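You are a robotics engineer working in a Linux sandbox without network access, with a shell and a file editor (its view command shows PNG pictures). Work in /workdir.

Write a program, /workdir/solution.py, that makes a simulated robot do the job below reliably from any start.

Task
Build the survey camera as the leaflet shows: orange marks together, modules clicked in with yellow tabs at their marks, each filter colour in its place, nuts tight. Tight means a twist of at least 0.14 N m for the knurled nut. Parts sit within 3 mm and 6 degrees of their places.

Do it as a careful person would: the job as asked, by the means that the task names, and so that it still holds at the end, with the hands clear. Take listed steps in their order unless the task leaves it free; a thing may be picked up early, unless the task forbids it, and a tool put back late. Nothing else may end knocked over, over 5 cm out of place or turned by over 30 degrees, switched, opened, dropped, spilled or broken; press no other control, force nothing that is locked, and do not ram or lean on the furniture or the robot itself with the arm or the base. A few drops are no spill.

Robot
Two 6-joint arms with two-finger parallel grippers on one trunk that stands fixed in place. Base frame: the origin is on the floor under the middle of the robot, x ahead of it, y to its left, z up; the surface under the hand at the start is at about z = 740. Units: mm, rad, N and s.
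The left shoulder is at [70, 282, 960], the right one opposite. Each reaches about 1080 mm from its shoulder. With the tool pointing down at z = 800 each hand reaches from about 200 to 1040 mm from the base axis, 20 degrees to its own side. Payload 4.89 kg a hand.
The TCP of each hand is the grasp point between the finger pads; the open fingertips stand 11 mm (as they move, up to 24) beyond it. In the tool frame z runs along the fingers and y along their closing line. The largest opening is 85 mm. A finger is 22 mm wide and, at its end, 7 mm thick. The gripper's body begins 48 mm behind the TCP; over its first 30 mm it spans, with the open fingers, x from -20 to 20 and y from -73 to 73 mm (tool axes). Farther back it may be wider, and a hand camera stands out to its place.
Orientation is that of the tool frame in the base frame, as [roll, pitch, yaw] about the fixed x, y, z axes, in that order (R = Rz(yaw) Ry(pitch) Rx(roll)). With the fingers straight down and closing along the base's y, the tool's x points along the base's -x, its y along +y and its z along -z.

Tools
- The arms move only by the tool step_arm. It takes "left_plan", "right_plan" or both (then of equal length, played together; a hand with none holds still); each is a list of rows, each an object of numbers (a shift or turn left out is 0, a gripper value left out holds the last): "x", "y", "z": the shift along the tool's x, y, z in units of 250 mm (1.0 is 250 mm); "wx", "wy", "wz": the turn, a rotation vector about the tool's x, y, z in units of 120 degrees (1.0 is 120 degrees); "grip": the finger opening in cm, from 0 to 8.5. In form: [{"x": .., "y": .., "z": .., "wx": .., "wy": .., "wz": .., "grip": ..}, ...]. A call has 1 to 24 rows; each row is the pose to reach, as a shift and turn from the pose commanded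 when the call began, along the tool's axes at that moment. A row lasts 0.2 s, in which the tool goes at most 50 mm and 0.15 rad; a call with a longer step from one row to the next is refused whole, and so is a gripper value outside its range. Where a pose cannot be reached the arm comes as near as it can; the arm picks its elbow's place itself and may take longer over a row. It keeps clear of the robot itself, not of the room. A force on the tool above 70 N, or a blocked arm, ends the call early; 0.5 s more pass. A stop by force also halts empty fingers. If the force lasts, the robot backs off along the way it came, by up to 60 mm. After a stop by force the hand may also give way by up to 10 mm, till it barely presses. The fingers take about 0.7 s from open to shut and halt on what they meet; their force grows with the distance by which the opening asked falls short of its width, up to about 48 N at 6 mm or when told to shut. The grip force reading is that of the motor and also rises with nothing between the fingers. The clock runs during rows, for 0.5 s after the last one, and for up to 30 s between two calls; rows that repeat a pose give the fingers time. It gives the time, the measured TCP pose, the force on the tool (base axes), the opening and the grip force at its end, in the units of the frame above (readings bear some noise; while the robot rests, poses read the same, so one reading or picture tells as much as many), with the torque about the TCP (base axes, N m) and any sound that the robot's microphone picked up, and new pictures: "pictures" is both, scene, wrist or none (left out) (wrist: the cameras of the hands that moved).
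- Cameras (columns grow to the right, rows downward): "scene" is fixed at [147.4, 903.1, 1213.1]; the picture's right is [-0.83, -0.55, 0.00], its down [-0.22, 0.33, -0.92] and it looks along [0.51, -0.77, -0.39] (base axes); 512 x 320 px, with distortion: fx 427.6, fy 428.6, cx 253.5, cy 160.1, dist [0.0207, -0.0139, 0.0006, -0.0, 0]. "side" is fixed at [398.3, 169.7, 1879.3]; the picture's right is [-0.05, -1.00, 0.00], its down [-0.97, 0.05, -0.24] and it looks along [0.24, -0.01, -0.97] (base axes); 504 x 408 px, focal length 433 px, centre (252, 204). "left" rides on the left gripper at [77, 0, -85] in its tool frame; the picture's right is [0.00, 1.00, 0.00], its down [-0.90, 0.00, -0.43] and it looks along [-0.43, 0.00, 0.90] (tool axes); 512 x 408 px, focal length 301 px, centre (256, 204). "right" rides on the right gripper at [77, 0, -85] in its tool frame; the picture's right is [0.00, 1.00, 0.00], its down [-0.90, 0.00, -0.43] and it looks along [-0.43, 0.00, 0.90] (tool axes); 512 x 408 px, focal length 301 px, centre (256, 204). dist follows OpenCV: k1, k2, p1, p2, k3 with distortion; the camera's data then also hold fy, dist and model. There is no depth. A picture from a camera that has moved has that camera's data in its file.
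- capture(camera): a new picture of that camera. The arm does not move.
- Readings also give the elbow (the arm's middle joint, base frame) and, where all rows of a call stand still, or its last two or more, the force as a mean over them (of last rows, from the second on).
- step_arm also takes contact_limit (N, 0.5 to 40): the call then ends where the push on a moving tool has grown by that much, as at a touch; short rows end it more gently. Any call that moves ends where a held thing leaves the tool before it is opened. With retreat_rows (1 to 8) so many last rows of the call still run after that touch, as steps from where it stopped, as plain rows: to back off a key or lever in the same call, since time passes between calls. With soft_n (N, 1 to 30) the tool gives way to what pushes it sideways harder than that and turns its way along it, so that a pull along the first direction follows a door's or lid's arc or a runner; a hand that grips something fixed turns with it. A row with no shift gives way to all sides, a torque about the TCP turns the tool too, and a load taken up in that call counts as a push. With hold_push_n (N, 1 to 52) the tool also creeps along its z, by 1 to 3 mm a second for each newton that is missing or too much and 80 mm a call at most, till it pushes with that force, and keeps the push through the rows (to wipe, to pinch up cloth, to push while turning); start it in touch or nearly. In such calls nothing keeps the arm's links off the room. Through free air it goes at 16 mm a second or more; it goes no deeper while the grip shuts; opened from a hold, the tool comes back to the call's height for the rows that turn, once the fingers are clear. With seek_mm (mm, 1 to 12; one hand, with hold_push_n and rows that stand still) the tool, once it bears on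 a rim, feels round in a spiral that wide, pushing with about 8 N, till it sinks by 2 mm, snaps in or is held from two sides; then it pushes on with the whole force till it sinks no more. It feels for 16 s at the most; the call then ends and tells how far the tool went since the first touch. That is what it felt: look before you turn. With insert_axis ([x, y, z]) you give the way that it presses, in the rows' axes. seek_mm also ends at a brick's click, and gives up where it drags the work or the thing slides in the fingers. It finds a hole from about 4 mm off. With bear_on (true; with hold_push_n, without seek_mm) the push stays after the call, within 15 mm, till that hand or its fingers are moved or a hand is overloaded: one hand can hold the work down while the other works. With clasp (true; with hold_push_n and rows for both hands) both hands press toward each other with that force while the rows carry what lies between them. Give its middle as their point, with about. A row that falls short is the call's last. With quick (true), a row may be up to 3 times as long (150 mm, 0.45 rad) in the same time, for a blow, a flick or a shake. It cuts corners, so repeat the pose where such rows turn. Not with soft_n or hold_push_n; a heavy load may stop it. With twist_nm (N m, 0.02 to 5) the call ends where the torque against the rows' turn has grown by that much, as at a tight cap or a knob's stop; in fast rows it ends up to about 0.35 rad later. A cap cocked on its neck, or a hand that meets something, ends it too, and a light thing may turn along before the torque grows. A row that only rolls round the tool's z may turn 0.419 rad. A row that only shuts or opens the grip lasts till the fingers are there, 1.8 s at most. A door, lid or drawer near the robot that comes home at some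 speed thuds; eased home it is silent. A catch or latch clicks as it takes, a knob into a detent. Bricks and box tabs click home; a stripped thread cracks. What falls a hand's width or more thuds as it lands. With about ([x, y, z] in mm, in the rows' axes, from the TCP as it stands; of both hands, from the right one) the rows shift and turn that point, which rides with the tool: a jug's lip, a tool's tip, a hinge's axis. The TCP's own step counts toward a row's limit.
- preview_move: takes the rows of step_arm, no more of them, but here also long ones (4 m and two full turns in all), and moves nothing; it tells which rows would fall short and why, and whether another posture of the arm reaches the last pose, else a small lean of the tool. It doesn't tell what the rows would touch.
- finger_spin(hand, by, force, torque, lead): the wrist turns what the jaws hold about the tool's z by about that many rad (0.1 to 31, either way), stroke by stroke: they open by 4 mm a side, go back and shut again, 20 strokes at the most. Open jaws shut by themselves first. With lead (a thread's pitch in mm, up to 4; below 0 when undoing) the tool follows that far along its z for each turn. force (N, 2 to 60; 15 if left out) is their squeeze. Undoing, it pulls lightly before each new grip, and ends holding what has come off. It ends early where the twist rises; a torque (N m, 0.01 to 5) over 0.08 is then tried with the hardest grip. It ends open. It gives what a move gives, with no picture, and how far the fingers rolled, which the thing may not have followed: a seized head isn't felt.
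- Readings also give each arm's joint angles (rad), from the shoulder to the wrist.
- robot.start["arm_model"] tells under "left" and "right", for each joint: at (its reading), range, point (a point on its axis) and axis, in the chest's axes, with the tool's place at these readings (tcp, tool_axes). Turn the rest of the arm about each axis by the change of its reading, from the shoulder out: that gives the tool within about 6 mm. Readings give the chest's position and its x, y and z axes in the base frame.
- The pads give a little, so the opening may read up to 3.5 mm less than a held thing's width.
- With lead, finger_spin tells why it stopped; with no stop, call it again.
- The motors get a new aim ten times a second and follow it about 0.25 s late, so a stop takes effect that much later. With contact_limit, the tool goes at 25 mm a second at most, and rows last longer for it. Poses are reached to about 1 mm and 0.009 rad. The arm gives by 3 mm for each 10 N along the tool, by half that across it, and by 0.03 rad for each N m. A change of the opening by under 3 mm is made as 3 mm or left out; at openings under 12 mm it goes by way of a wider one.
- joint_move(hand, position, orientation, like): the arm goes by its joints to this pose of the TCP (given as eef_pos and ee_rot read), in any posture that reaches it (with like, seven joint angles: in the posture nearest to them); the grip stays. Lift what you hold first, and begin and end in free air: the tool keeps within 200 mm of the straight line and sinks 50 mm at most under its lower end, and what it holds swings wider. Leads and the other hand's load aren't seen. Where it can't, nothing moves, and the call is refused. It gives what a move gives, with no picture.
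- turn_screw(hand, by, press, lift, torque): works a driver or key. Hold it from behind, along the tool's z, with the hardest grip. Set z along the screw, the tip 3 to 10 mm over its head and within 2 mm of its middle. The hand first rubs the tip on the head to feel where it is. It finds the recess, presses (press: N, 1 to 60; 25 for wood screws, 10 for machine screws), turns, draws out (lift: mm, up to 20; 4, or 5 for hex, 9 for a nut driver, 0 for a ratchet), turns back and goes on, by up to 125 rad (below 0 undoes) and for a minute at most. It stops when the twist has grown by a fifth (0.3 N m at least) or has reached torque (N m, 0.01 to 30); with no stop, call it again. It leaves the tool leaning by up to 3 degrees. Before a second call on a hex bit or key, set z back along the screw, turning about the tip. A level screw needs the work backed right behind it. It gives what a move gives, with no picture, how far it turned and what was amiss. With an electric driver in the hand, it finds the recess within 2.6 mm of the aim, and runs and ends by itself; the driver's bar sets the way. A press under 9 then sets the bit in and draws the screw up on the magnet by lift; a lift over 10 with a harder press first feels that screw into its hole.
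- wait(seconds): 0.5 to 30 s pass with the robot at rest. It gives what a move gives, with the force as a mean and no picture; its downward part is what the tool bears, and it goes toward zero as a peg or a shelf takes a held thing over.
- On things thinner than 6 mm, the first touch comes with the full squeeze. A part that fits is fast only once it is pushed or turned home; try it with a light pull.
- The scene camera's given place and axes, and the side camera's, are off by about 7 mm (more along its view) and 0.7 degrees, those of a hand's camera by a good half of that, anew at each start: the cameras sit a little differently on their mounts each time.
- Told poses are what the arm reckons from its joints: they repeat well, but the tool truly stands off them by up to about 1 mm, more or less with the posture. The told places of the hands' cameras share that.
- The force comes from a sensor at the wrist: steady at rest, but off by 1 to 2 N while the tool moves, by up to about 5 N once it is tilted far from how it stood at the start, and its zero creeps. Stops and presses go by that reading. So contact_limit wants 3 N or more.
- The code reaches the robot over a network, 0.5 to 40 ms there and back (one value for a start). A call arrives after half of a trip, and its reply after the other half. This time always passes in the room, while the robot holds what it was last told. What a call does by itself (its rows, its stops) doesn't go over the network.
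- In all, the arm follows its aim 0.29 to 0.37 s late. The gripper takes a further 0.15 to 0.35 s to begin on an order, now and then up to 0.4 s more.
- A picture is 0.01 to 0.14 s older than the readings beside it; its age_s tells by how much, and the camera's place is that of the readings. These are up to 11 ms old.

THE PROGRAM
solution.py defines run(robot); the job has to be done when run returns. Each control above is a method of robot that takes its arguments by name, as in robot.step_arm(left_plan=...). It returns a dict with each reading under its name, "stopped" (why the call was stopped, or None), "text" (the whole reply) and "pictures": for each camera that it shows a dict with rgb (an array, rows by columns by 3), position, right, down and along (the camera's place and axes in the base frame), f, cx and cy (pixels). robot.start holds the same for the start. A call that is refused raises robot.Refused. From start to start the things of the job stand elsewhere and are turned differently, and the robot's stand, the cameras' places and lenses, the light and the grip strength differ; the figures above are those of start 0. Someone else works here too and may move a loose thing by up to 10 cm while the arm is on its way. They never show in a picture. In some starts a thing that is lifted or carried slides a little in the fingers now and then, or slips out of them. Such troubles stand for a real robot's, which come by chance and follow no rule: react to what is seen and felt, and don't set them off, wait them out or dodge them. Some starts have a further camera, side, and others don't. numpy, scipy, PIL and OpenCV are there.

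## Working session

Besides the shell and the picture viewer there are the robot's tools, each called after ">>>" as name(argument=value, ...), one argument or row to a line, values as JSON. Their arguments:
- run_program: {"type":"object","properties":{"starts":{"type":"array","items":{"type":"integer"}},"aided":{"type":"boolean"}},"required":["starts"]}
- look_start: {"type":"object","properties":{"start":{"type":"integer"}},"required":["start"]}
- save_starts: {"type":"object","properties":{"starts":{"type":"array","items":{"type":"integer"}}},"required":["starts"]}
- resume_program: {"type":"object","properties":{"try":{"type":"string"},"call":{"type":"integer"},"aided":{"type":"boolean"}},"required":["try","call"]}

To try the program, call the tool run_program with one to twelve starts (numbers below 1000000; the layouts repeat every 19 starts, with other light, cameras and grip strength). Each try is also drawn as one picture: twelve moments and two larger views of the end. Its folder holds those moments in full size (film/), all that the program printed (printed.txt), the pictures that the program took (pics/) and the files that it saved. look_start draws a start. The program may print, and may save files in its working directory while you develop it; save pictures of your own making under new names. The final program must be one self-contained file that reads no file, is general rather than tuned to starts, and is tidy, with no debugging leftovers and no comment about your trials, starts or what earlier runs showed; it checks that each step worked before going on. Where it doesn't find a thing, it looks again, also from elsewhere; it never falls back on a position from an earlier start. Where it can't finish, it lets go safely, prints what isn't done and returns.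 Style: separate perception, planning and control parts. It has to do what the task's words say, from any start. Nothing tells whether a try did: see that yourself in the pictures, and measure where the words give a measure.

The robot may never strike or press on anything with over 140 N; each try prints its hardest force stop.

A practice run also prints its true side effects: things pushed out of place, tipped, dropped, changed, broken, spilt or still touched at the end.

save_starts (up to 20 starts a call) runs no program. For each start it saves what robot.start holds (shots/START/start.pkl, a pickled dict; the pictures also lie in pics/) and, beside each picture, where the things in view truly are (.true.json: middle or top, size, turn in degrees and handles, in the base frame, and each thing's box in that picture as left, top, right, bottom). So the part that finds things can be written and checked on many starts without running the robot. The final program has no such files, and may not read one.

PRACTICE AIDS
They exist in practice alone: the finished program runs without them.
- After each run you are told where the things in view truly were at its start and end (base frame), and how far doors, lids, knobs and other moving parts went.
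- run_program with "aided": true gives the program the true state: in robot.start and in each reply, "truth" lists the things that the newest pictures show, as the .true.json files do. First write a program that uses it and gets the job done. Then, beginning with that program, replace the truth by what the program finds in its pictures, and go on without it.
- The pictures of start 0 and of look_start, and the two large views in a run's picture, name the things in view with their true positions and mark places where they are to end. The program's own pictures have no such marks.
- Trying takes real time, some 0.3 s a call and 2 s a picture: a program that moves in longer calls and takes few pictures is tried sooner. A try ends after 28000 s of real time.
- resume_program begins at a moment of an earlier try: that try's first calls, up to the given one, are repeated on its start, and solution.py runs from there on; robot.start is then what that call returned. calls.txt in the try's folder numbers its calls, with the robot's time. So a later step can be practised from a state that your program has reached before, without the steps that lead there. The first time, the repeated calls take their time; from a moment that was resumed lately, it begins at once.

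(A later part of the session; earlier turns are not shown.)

```bash
cd /workdir; cat src/c_kfind.py src/c_scene.py src/f_control.py
```

```text
# ======================================================================================
# Perception: finding the parts in a picture
# ======================================================================================

PLAIN_MARK = 0.25    # an orange mark that shows this plainly is beyond doubt
PLAIN_TAB = 0.08


class Grid:
    """Square cells on the bench, as the pixels of a picture from straight above."""

    def __init__(self, low, high, step):
        self.low, self.step = np.asarray(low, float), step
        self.shape = tuple(int(n) + 1 for n in (np.asarray(high) - self.low) / step)

    def place(self, cells):
        return self.low + np.asarray(cells) * self.step

    def cell(self, places):
        cells = np.round((np.asarray(places)[..., :2] - self.low) / self.step).astype(int)
        return tuple(np.moveaxis(np.clip(cells, 0, np.subtract(self.shape, 1)), -1, 0))

    def points(self, z):
        places = self.place(np.moveaxis(np.indices(self.shape), 0, -1))
        return np.dstack([places, np.full(self.shape, z)])

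    def pixels(self, view, z):
        """Where the view shows each cell at this level, and whether it does so, steeply enough."""
        points = self.points(z)
        pixels = view.project(points)
        steep = np.linalg.norm(points[..., :2] - view.eye[:2], axis=2) < 1.5 * (view.eye[2] - z)
        return pixels, view.shows(pixels) & steep


def peaks_of(image, spacing, floor):
    """The cells that top their surroundings, highest first."""
    size = 2 * int(spacing) + 1
    cells = np.argwhere((image == cv2.dilate(image, np.ones((size, size), np.uint8))) & (image > floor))
    taken, peaks = np.zeros(image.shape, np.uint8), []
    for cell in cells[np.argsort(-image[tuple(cells.T)])]:
        if not taken[tuple(cell)]:
            peaks.append(cell)
            cv2.circle(taken, (int(cell[1]), int(cell[0])), size, 1, -1)
    return peaks


def ring(pose, radius, z, count=24):
    return apply(pose, np.c_[circle(0, 0, radius, count)[0], np.full(count, z)])


def ground_round(view, points):
    """The shares of bench and of tray among those of the points that the view shows."""
    points = points[view.shows(view.project(points))]
    return (view.at(points, view.bench).mean(), view.at(points, view.tray).mean()) if len(points) else (0.0, 0.0)


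def stood_on_ground(view, pose, points, bench_z):
    """The pose, slid along the line of sight onto the bench or tray that shows at these points
    of the part's frame; None where something else lies round it."""
    bench, tray = ground_round(view, apply(pose, points))
    if bench + tray < 0.45:
        return None
    z = bench_z + (TRAY_FLOOR if tray > 2.2 * bench else 0.0)
    return shifted(pose, view.ground(view.project(pose[:3, 3]), z) - pose[:3, 3])


def turned_to_mark(view, kind, fit):
    """A chassis, board or cover with its ends told apart by the orange mark."""
    def orange(pose):
        spots = np.array(kind.mark, float)
        here, left, right = (view.at(apply(pose, spots + (x, 0, 0)), view.tones) @ (0.7, -0.7, 0) for x in (0, -13, 13))
        seen = view.shows(view.project(apply(pose, spots)))
        return float(np.max(seen * np.minimum(here - np.maximum(left, right), here - 0.2)))

    poses = [fit.pose, fit.pose @ flat_pose(0, 0, 0, np.pi)]
    marks = [max(orange(pose), 0.0) for pose in poses]
    return Part(kind, poses[int(np.argmax(marks))], fit.score, abs(marks[0] - marks[1]))


def edge_field(view, grid, z):
    """For each cell, the direction of the edge that crosses it, as cosine and sine of twice its angle."""
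    pixels, seen = grid.pixels(view, z)
    top = view.sample(pixels, np.log(cv2.GaussianBlur(view.rgb, (0, 0), 0.8) + 20))
    dx, dy = (cv2.Sobel(top, cv2.CV_32F, 1 - k, k) / 8 for k in (1, 0))
    double = np.dstack([np.sum(dx * dx - dy * dy, axis=2), np.sum(2 * dx * dy, axis=2)])
    double /= np.linalg.norm(double, axis=2, keepdims=True) + 0.05 ** 2
    return cv2.GaussianBlur(double * seen[..., None], (0, 0), 0.8)


def likely_poses(view, kind, grid, z):
    """Where the edges of a long part could lie in the view, best first."""
    rows = kind.edges(np.array([0, 0, 1e4]))
    half = int(kind.radius / grid.step) + 2
    field = edge_field(view, grid, z + kind.face)
    yaws = np.radians(np.arange(0, 180, 4))
    agreement = np.zeros((len(yaws),) + grid.shape, np.float32)
    for yaw, total in zip(yaws, agreement):
        cells = np.round(apply(flat_pose(0, 0, 0, yaw), rows[:, :3])[:, :2] / grid.step).astype(int) + half
        angles = 2 * (np.arctan2(rows[:, 7], rows[:, 6]) + yaw)
        for channel, weights in enumerate(direction(angles) / len(rows)):
            stencil = np.zeros((2 * half + 1,) * 2, np.float32)
            np.add.at(stencil, tuple(cells.T), weights)
            total += cv2.filter2D(field[..., channel], -1, stencil, borderType=cv2.BORDER_CONSTANT)
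    return [flat_pose(*grid.place(cell), z, yaws[agreement[:, cell[0], cell[1]].argmax()])
            for cell in peaks_of(agreement.max(axis=0), 3, 0.15)[:5]]


def fit_long_part(view, kind, pose, freedom=SLIDE_TURN, share=0.45):
    """The chassis, board or cover near this pose, if the view shows that share of it there."""
    fit = fit_pose([view], kind.edges, pose, freedom, (8, 5, 3, 2))
    enough = fit.count > share * len(kind.edges(UP * 1e4))
    return turned_to_mark(view, kind, fit) if enough and fit.score > 0.55 else None


def find_long_part(view, kind, centre, span, bench_z, freedom=SLIDE_TURN):
    """The chassis, the board or the cover, if it lies within span of the centre."""
    grid = Grid(centre - span - kind.radius, centre + span + kind.radius, 2.5)
    surround = hull_of(kind, np.eye(4), 0.0, 17.0)
    poses = [stood_on_ground(view, pose, surround, bench_z)
             for pose in likely_poses(view, kind, grid, bench_z + TRAY_FLOOR / 2)]
    parts = [fit_long_part(view, kind, pose, freedom) for pose in poses if pose is not None]
    return max(filter(None, parts), key=lambda part: part.score, default=None)


def refind_long_part(view, part, bench_z):
    """A chassis, board or cover seen anew, where it was or near by; None if it doesn't show."""
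    seen = fit_long_part(view, part.kind, part.pose, share=0.35)
    if seen is None or seen.score < 0.7:
        found = [seen, find_long_part(view, part.kind, part.place, 115, bench_z)]
        seen = max(filter(None, found), key=lambda other: other.score, default=None)
    if seen is None:
        return None
    if seen.mark < PLAIN_MARK:
        same_way = abs(yaw_between(seen.pose, part.pose)) < np.pi / 2
        seen = replace(seen, pose=seen.pose @ flat_pose(0, 0, 0, 0 if same_way else np.pi),
                       mark=part.mark * (apart(seen.pose, part.pose) < 10))
    if part.kind.guide:
        seen.pose = fit_pose([view], part.kind.guide, seen.pose, reaches=(3, 2, 2)).pose
    return seen


def filter_colour(view, points):
    """The filter colour that shows at all these points, or None."""
    hues = view.at(points, view.tones)
    hue = np.median(hues, axis=0)
    colour = min(FILTER_HUES, key=lambda name: np.linalg.norm(hue[:2] - FILTER_HUES[name]))
    even = np.mean(np.linalg.norm(hues[:, :2] - hue[:2], axis=1) < 0.2 + 0.15 * np.linalg.norm(hue[:2]))
    bright = hue[2] > (0.1 if colour == 'white' else -0.85)
    plain = np.linalg.norm(hue[:2] - FILTER_HUES[colour]) < min(0.35, np.linalg.norm(hue[:2] - BENCH_HUE),
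                                                                np.linalg.norm(hue[:2] - TRAY_HUE))
    return colour if even > 0.7 and bright and plain else None


def yellow_at(view, points):
    tones = view.at(points, view.tones)
    return np.maximum(-tones[:, 1] - 0.1 - 0.5 * np.maximum(tones[:, 0] - 0.2, 0), 0) * (tones[:, 2] > -1.0)


def tab_of(view, pose):
    """The yaw that a module's yellow tab gives it, and how plainly the tab shows. A tab that
    doesn't show is behind the lens."""
    angles = yaw_of(pose) + np.arange(72) * 2 * np.pi / 72
    yellow = np.max([yellow_at(view, ring(pose, radius, 7.6, 72)) for radius in (11.8, 12.8, 13.8)], axis=0)
    yellow = ndimage.gaussian_filter1d(yellow, 2.0, mode='wrap')
    away = pose[:2, 3] - view.eye[:2]
    angle = angles[yellow.argmax()] if yellow.max() > PLAIN_TAB / 2 else np.arctan2(away[1], away[0])
    return angle - TAB_ANGLE, float(yellow.max())


def darkness(view, points, level=-0.3):
    return np.mean(view.at(points, view.tones)[:, 2] < level)


def fit_small_part(view, kind, pose):
    """The module, cup or nut near this pose, if the view shows one there."""
    per_pixel = np.linalg.norm(view.eye - pose[:3, 3]) / view.focal
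    reaches = (max(3.0, 4.5 / per_pixel), max(2.5, 2.5 / per_pixel), 2)
    if kind is MODULE:
        pose = flat_pose(*pose[:3, 3], tab_of(view, pose)[0])
        pose = fit_pose([view], kind.edges, pose, SLIDE, reaches[:2]).pose
        pose = flat_pose(*pose[:3, 3], tab_of(view, pose)[0])
        fit = fit_pose([view], kind.edges, pose, SLIDE_TURN, reaches[1:])
        part = Part(kind, fit.pose, fit.score, tab_of(view, fit.pose)[1])
        body = ring(fit.pose, 10.3, 6.0)
        looks_right = darkness(view, body) > 0.25 and sum(ground_round(view, body)) < 0.35
    else:
        fit = fit_pose([view], kind.edges, pose, SLIDE, reaches)
        top = np.vstack([ring(fit.pose, 10.3, 24), ring(fit.pose, 13.6, 18.3)])
        part = Part(kind, fit.pose, fit.score, colour=filter_colour(view, top) if kind is CUP else '')
        looks_right = part.colour if kind is CUP else (
            darkness(view, ring(fit.pose, 6.5, 8.0)) > 0.5 and sum(ground_round(view, ring(fit.pose, 14.5, 7.0))) > 0.6)
    whole = view.shows(view.project(ring(fit.pose, kind.radius, kind.face))).mean() > 0.8
    return part if looks_right and whole and fit.score > 0.55 else None


def patches_under(mask, area, step):
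    """The connected patches of a mask of cells that are smaller than this area."""
    labels = ndimage.label(mask)[0]
    return mask & (np.bincount(labels.ravel()) * step ** 2 < area)[labels]


def blobs(view, grid, z, known):
    """The places, at level z, of the small patches that are neither bench, tray nor a known part."""
    ground = (np.maximum(view.bench, view.tray) > 0).astype(np.uint8)
    ground = cv2.morphologyEx(ground, cv2.MORPH_OPEN, np.ones((3, 3), np.uint8))
    for part in known:
        view.paint(ground, hull_of(part.kind, part.pose, part.kind.face))
    pixels, seen = grid.pixels(view, z)
    things = (view.sample(pixels, ground) == 0) | patches_under(view.sample(pixels, view.tray) > 0.5, 1400, grid.step)
    things = (things | patches_under(~things, 200, grid.step)) & seen
    depth = cv2.GaussianBlur(cv2.distanceTransform(things.astype(np.uint8), cv2.DIST_L2, 5), (0, 0), 1.0) * grid.step
    return [np.r_[grid.place(cell), z] for cell in peaks_of(depth, 7 / grid.step, 5.0) if depth[tuple(cell)] < 22]


def hull_of(kind, pose, height=None, margin=0.0):
    """Points round a part's body, up to this height."""
    body = np.array(kind.body)
    rays = direction(np.arange(24) * np.pi / 12).T
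    outer = body[np.argmax(body[:, :2] @ rays.T + body[:, 2:3], axis=0)]
    outline = outer[:, :2] + (outer[:, 2:3] + margin) * rays
    return apply(pose, [(x, y, z) for x, y in outline for z in (0, kind.height if height is None else height)])


def identify(view, pixel, z):
    """The small part that stands at level z and shows round this pixel, or None."""
    best = None
    for shift in ((0, 0), (2.5, 0), (-2.5, 0), (0, 2.5), (0, -2.5)):
        for kind, height in ((CUP, CUP.face), (CUP, CUP.height), (MODULE, MODULE.face), (NUT, NUT.face)):
            place = view.ground(pixel, z + height)[:2] + shift
            part = fit_small_part(view, kind, flat_pose(*place, z))
            if part and (best is None or (part.kind is CUP, part.score) > (best.kind is CUP, best.score)):
                best = part
        if best and best.score > 0.8:
            break
    return best


def find_small_parts(view, centre, span, bench_z, known=()):
    """The modules, cups and nuts that stand within span of the centre."""
    found = []
    for point in blobs(view, Grid(centre - span, centre + span, 1.2), bench_z + 12, known):
        if any(np.linalg.norm(view.project(point) - view.project(apply(part.pose, UP * 12)))
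               * np.linalg.norm(view.eye - point) / view.focal < part.kind.radius for part in found):
            continue
        ground = stood_on_ground(view, make_pose(point), ring(np.eye(4), 24, 0), bench_z)
        if ground is None:
            continue
        part = identify(view, view.project(point), ground[2, 3])
        if part and all(apart(part.pose, other.pose) > 12 for other in found):
            found.append(part)
    return found


def shows_fitted(view, step, chassis):
    """Whether the view shows a step's part in its seat, the right way round."""
    seat = step.seat(chassis)
    if not view.shows(view.project(apply(seat, UP * step.kind.face))):
        return False
    if step.kind is NUT:
        return darkness(view, ring(seat, 6.5, 8.0), -0.1) > 0.6
    if step.kind is MODULE:
        yaw, plainness = tab_of(view, seat)
        board_shows = np.mean(view.at(ring(seat, 7.0, 0.0), view.tones)[:, 1] > 0.3) > 0.3
        return not board_shows and (plainness < PLAIN_TAB or abs(wrap(yaw - yaw_of(seat))) < 0.3)
    part = fit_long_part(view, step.kind, seat) if step.kind.long else fit_small_part(view, step.kind, seat)
    if part is None or apart(part.pose, seat) > 3.0 or part.colour != step.colour:
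        return False
    return step.kind is CUP or part.mark < PLAIN_MARK or abs(yaw_between(part.pose, seat)) < 0.1


# ======================================================================================
# Perception: what is known of the bench and of everything on it
# ======================================================================================

STATION = 680.0    # the kit lies within this distance of the chassis


def agreed(sightings):
    """One part for each place that several sightings give, the surest first."""
    groups = []
    for part in sorted(sightings, key=lambda part: -part.score):
        group = next((g for g in groups if g[0].name == part.name and apart(g[0].pose, part.pose) < 15), None)
        groups.append([part]) if group is None else group.append(part)
    parts = []
    for group in sorted(groups, key=lambda g: -sum(part.score ** 4 for part in g)):
        marked = max(group, key=lambda part: part.mark * part.score)
        pose = flat_pose(*group[0].pose[:3, 3], yaw_of(marked.pose))
        if all(apart(pose, other.pose) > 15 for other in parts):
            parts.append(replace(marked, pose=pose, score=sum(part.score ** 4 for part in group)))
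    return parts


class Scene:
    """The assembly, the loose parts, the trays and the free bench."""

    def __init__(self):
        self.bench_z = BENCH_Z
        self.done = []
        self.assembly = None
        self.loose = []
< truncated lines 303-416 >
...         - sum(0.15 * near(miss, 25) for miss in self.misses))
        return stray_places(self.evidence(views), sought, self.grid, region, self.bench_z, bias)

    def add_stray(self, part, near, high):
        """Takes in a part that was hunted down. One that stands on the ground as it should is no stray."""
        self.unsure = [other for other in self.unsure if apart(other.pose, part.pose) > 15]
        standing = lean_of(part.pose) < 0.15 and abs(part.pose[2, 3] - self.ground_z(part.place)) < 3.5
        if not (standing and not part.kind.long and any(self.refind(view, part, 30) for view in near)):
            self.loose.append(part)
            self._map_ground(high, self.loose)

    def belongs(self, part):
        """Whether a part stands free on this station's bench or trays."""
        if any(part.overlaps(other) for other in [self.assembly] + self.loose if other.stray or other is self.assembly):
            return False
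        room = self.tray_room if part.pose[2, 3] > self.bench_z + TRAY_FLOOR / 2 else self.bench_room
        return apart(part.pose, self.assembly.pose) < STATION and room[self.grid.cell(part.place)] > 0

    def update(self, view, centre, span):
        """Takes in what a near view shows of the small parts round the centre, and tells them."""
        seen = []
        for part in find_small_parts(view, centre, span, self.bench_z, self.long_parts()):
            if self.belongs(part):
                old = [other for other in self.loose if not other.kind.long and apart(other.pose, part.pose) < 12]
                self.loose = [other for other in self.loose if other not in old] + [part]
                seen.append(part)
        self.loose = [part for part in self.loose
                      if part.kind.long or part.stray or part in seen or not is_gone(view, part)]
        return seen

    def refind(self, view, part, span):
        """A part as a near view shows it, where it was or near by; None if it doesn't show."""
        if part.kind.long:
            seen = refind_long_part(view, part, self.bench_z)
        else:
            others = [other for other in self.loose if other is not part]
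            seen = [new for new in self.update(view, part.place, span)
                    if new.name == part.name and all(apart(new.pose, other.pose) > 10 for other in others)]
            seen = min(seen, key=lambda new: apart(new.pose, part.pose), default=None)
        return seen and self.swap(part, seen)

    def swap(self, old, new):
        """Puts a new sighting of a part in the place of the old one."""
        if old is self.assembly:
            self.assembly = new
        else:
            self.loose = [part for part in self.loose if part not in (old, new)] + [new]
        return new

    def forget(self, part):
        self.loose = [other for other in self.loose if other is not part]

    def lose(self, part, place):
        self.forget(part)
        self.lost_at[part.name] = place

    def ground_z(self, place):
        return self.bench_z + (TRAY_FLOOR if self.tray_room[self.grid.cell(place)] > 0 else 0.0)

    def _footprint(self, part, margin):
        mask = np.zeros(self.grid.shape, np.uint8)
        outline = np.column_stack(self.grid.cell(hull_of(part.kind, part.pose, margin=margin))[::-1])
        return cv2.fillConvexPoly(mask, cv2.convexHull(outline.astype(np.int32)), 1) > 0

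    def _map_ground(self, views, parts):
        """Maps bench, trays and leaflet. Ground that is hidden now stays as it was seen before."""
        bench, tray = np.zeros((2,) + self.grid.shape, bool)
        for view in views:
            (low, low_seen), (high, high_seen) = (self.grid.pixels(view, self.bench_z + z) for z in (0, TRAY_RIM))
            bench |= low_seen & (view.sample(low, view.bench) > 0.5)
            tray |= low_seen & high_seen & (view.sample(low, view.tray) * view.sample(high, view.tray) > 0.5)
        bench, tray = bench | (self.bench & ~tray), tray | (self.tray & ~bench)
        for part in [self.assembly] + parts:
            if part.stray:
                bench |= self._footprint(part, 5.0) & ~tray
            elif part.pose[2, 3] < self.bench_z + TRAY_FLOOR / 2:
                bench |= self._footprint(part, 5.0)
                tray &= ~self._footprint(part, 3.0)
        self.bench, self.tray = bench, tray
        own, any_tray, self.rims = self._map_trays(views, tray)
        level = ndimage.binary_closing(bench | any_tray, iterations=6)
        self.ground = ndimage.binary_fill_holes(ndimage.binary_closing(level, iterations=12)) & (own | ~any_tray)
        self.bench_room, self.tray_room = (ndimage.distance_transform_edt(mask) * self.grid.step
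                                           for mask in (level & ~any_tray, own))
        self.fixtures = np.vstack([self.rims, self._backdrop(level)])

    def _map_trays(self, views, tray):
        """The masks of this station's trays and of all trays, and the rims as discs."""
        own, every = np.zeros((2,) + self.grid.shape, np.uint8)
        rims = [np.empty((0, 4))]
        labels = ndimage.label(ndimage.binary_closing(ndimage.binary_opening(tray), iterations=3))[0]
        for label in np.flatnonzero(np.bincount(labels.ravel())[1:] * self.grid.step ** 2 > 8000) + 1:
            box = centre, size, degrees = cv2.minAreaRect(np.argwhere(labels == label).astype(np.float32))
            corners = np.round(cv2.boxPoints(box)[:, ::-1]).astype(np.int32)
            cv2.fillConvexPoly(every, corners, 1)
            pose = flat_pose(*self.grid.place(centre), self.bench_z, np.radians(degrees))
            if abs(pose[1, 3] - self.assembly.pose[1, 3]) < STATION - 200:
                cv2.fillConvexPoly(own, corners, 1)
                rims += [self._wall(views, pose @ flat_pose(0, 0, 0, k * np.pi / 2), *np.roll(size, k) * self.grid.step)
                         for k in range(4)]
        return own > 0, every > 0, np.vstack(rims)

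    @staticmethod
    def _wall(views, tray_pose, across, length):
        pose = tray_pose @ flat_pose(across / 2, 0)
        fit = fit_pose(views, wall_edges(length), pose, (5, 0, 0, 0, 0, 0.02), (7, 4, 2))
        along = np.arange(1 - length / 2, length / 2, 3.0)
        tops = apply(fit.pose if fit.score > 0.4 else pose, [(-4.0, y, TRAY_RIM) for y in along])
        return np.c_[tops[:, :2], np.full(len(tops), 4.3), tops[:, 2]]

    def _backdrop(self, ground):
        """What hides the bench behind the chassis (the leaflet), taken to lean back steeply."""
        depth = ndimage.distance_transform_edt(~ground) * self.grid.step
        cells = np.argwhere((depth > 4) & (depth < 100) & (np.indices(depth.shape) % 6 == 0).all(axis=0))
        places = self.grid.place(cells)
        offset = places - self.assembly.place
        rows = np.c_[places, np.full(len(cells), 7.0), self.bench_z + 5 + 1.9 * depth[tuple(cells.T)]]
        return rows[(offset[:, 0] > 50) & (np.abs(offset[:, 1]) < 400)]


def is_gone(view, part):
    """Whether the view shows bare ground where a small part stood."""
    points = ring(part.pose, 4.0, part.kind.face, 12)
    return bool(view.shows(view.project(points)).all()) and sum(ground_round(view, points)) > 0.9 and (
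        part.kind is not CUP or sum(ground_round(view, ring(part.pose, 4.0, part.kind.height, 12))) > 0.9)


# ======================================================================================
# Control: one arm with its gripper and camera
# ======================================================================================


class Setback(Exception):
    """Something didn't go as planned; it may be tried again."""


class Lost(Setback):
    """A part has to be searched for."""


class Blocked(Setback):
    """A place is taken."""


class Hand:
    """Moves one tool through poses of the base frame. aim is the pose last commanded; load is the
    part in the fingers, with its pose in the tool's frame."""

    def __init__(self, robot, name):
        self.robot, self.name = robot, name
        self.side = LEFT if name == 'left' else RIGHT
        self.reply = robot.start
        self.aim = self.pose
        self.mount = np.eye(4)
        self.load = None
        self.heard = ''

    def reading(self, key):
        return self.reply[f'{self.name}_{key}']

    @property
    def pose(self):
        return make_pose(self.reading('eef_pos'), Rotation.from_euler('xyz', self.reading('ee_rot')).as_matrix())

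    @property
    def gap(self):
        return float(self.reading('finger_gap'))

    @property
    def twist(self):
        """The torque against a turn about the tool's z."""
        return float(-self.pose[:3, 2] @ self.reading('moment'))

    @property
    def load_z(self):
        return (self.pose @ self.load.pose)[2, 3]

    def _call(self, control, **arguments):
        try:
            return getattr(self.robot, control)(**arguments)
        except self.robot.Refused as refusal:
            self.aim = self.pose
            raise Setback(f'{control} was refused: {refusal}') from refusal

    def look(self):
        return View(self._call('capture', camera=self.name)['pictures'][self.name], self.gap, self.mount)

    def _rows(self, poses, gap):
        rows = []
        for pose in poses:
            shift = apply(inverse(self.aim), pose[:3, 3]) / 250
            spin = rotvec_between(self.aim, pose) / np.radians(120)
            rows.append(dict(zip(('x', 'y', 'z', 'wx', 'wy', 'wz'), map(float, (*shift, *spin)))))
            if gap is not None:
                rows[-1]['grip'] = float(np.clip(gap, 0, 85)) / 10
        return rows

    def _take_in(self, reply, aim=None):
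        self.reply = reply
        self.heard += str(reply.get('heard', ''))
        astray = aim is None or reply['stopped'] or np.linalg.norm(aim[:3, 3] - self.pose[:3, 3]) > 3
        self.aim = self.pose if astray else aim
        return reply['stopped']

    def follow(self, poses, gap=None, **options):
        """Plays one row for each pose. Tells why the arm stopped early, or None."""
        while poses:
            batch, poses = poses[:24], poses[24:]
            reply = self._call('step_arm', **{self.name + '_plan': self._rows(batch, gap)}, **options)
            if self._take_in(reply, None if 'hold_push_n' in options else batch[-1]):
                return reply['stopped']
            poses = poses and straight(self.aim, poses[0]) + poses[1:]
        return None

    @contextlib.contextmanager
    def excursion(self, way, gap=None):
        """Goes along a way, and in the end back from however far it got."""
        try:
            if self.follow(straight(self.aim, way[0]) + way, gap):
                raise Lost(f'the {self.name} arm stopped on its way to the other hand')
            self.align(way[-1], 0.5)
            yield
        finally:
            for _ in range(3):
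                nearest = int(np.argmin([np.abs((pose - self.aim) * (100, 100, 100, 1)).sum() for pose in way]))
                if not self.follow(straight(self.aim, way[nearest], 15.0) + way[nearest::-1]):
                    break

    def glide(self, target, step=45.0, **options):
        return self.follow(straight(self.aim, target, step) + [target], **options)

    def swing(self, target):
        """Goes to a pose near by, turning the way that the wrist allows."""
        return self.follow(sweep(self.side, self.aim, target, 10.0))

    def set_gap(self, gap):
        return self.follow([self.aim], gap)

    def align(self, target, tolerance=0.3):
        """Corrects the aim till the fingertips truly stand as at target."""
        tips = (0, 0, 28.0)
        for _ in range(4):
            miss = apply(target, tips) - apply(self.pose, tips)
            spin = rotvec_between(self.pose, target)
            if np.linalg.norm(miss[:2]) < tolerance and abs(miss[2]) < 0.8 and np.linalg.norm(spin) < 0.008:
                break
            self.follow([shifted(self.aim, 0.7 * miss) @ make_pose(rotation=turn(0.5 * spin))] * 2)

    def sink(self, z, step, limit):
        """Goes straight down till the TCP is at z. Tells whether it touched something first."""
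        return bool(self.glide(raised(self.aim, z - self.pose[2, 3]), step, contact_limit=limit))

    def rise(self, height=HOVER):
        return self.glide(raised(self.aim, height), 15.0)

    def close_on(self, move):
        """Goes down to a part from over it, and closes the fingers on it."""
        part, width, tool = move.part, move.grip.width, move.pick.pose @ move.hold
        failure, slack, least = (Lost, 9.0, 3.0) if part.stray else (Setback, 0.0, 1.0)
        way = tool[:3, 3] - hovering(tool)[:3, 3]
        self.align(hovering(tool), 0.6)
        touched = self.glide(shifted(self.aim, way), 5.0, contact_limit=6.0)
        if touched and (not part.stray or np.linalg.norm(tool[:3, 3] - self.pose[:3, 3]) > 6):
            self.glide(hovering(tool), 15.0)
            raise failure(f'the fingers met something on their way down to the {part.name}')
        if not part.stray:
            self.align(tool, 0.8)
        miss = apply(inverse(self.pose) @ tool, (0, 0, 24.0)) - (0, 0, 24.0)
        if self.set_gap(0.0) or not max(width - 4.0 - slack, least) < self.gap < width + 2.5 + slack:
            self.set_gap(move.pick.gap)
            self.glide(hovering(tool), 15.0)
            raise failure(f'the fingers did not close on the {part.name}')
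        self.load = replace(part, pose=shifted(inverse(move.hold), miss * (1, 0, 1)))

    def press(self, force, **options):
        """Pushes straight down. This leaves the arm's own aim deeper than the tool, so the next
        move has to be a rise."""
        down = [float(value) for value in -self.aim[2, :3]]
        leaning = {'insert_axis': down} if down[2] < 0.999 else {}
        return self.follow([self.aim] * 3, hold_push_n=force, **leaning, **options)

    def spin(self, angle):
        """Runs the nut in the fingers along its thread. Tells how far they rolled, and why they stopped."""
        stopped = self._take_in(self._call(
            'finger_spin', hand=self.name, by=angle, force=15, torque=0.07, lead=float(np.sign(angle) * THREAD_PITCH)))
        return abs(float(self.reply.get('fingers rolled', 0.0))), stopped

    def wrench(self, goal, push):
        """Shuts the open fingers and turns on bit by bit, till the twist reads goal or grows no
        more. Tells the greatest twist that was read at rest, with the tips clear of the work."""
        self.follow([self.aim] * 3)
        zero, floor, twists = self.twist, self.pose[2, 3] - 3.0, [0.0]
        self.set_gap(0.0)
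        self.press(push)
        while twists[-1] < goal and (len(twists) < 5 or twists[-1] > twists[-5] + 0.015):
            angle = np.clip(1.5 * (goal - twists[-1]), 0.04, 0.07)
            stopped = self.follow([self.aim @ flat_pose(0, 0, 0, angle)] * 4, hold_push_n=push)
            if stopped or self.pose[2, 3] < floor:
                break
            twists.append(self.twist - zero)
        return max(twists)
```

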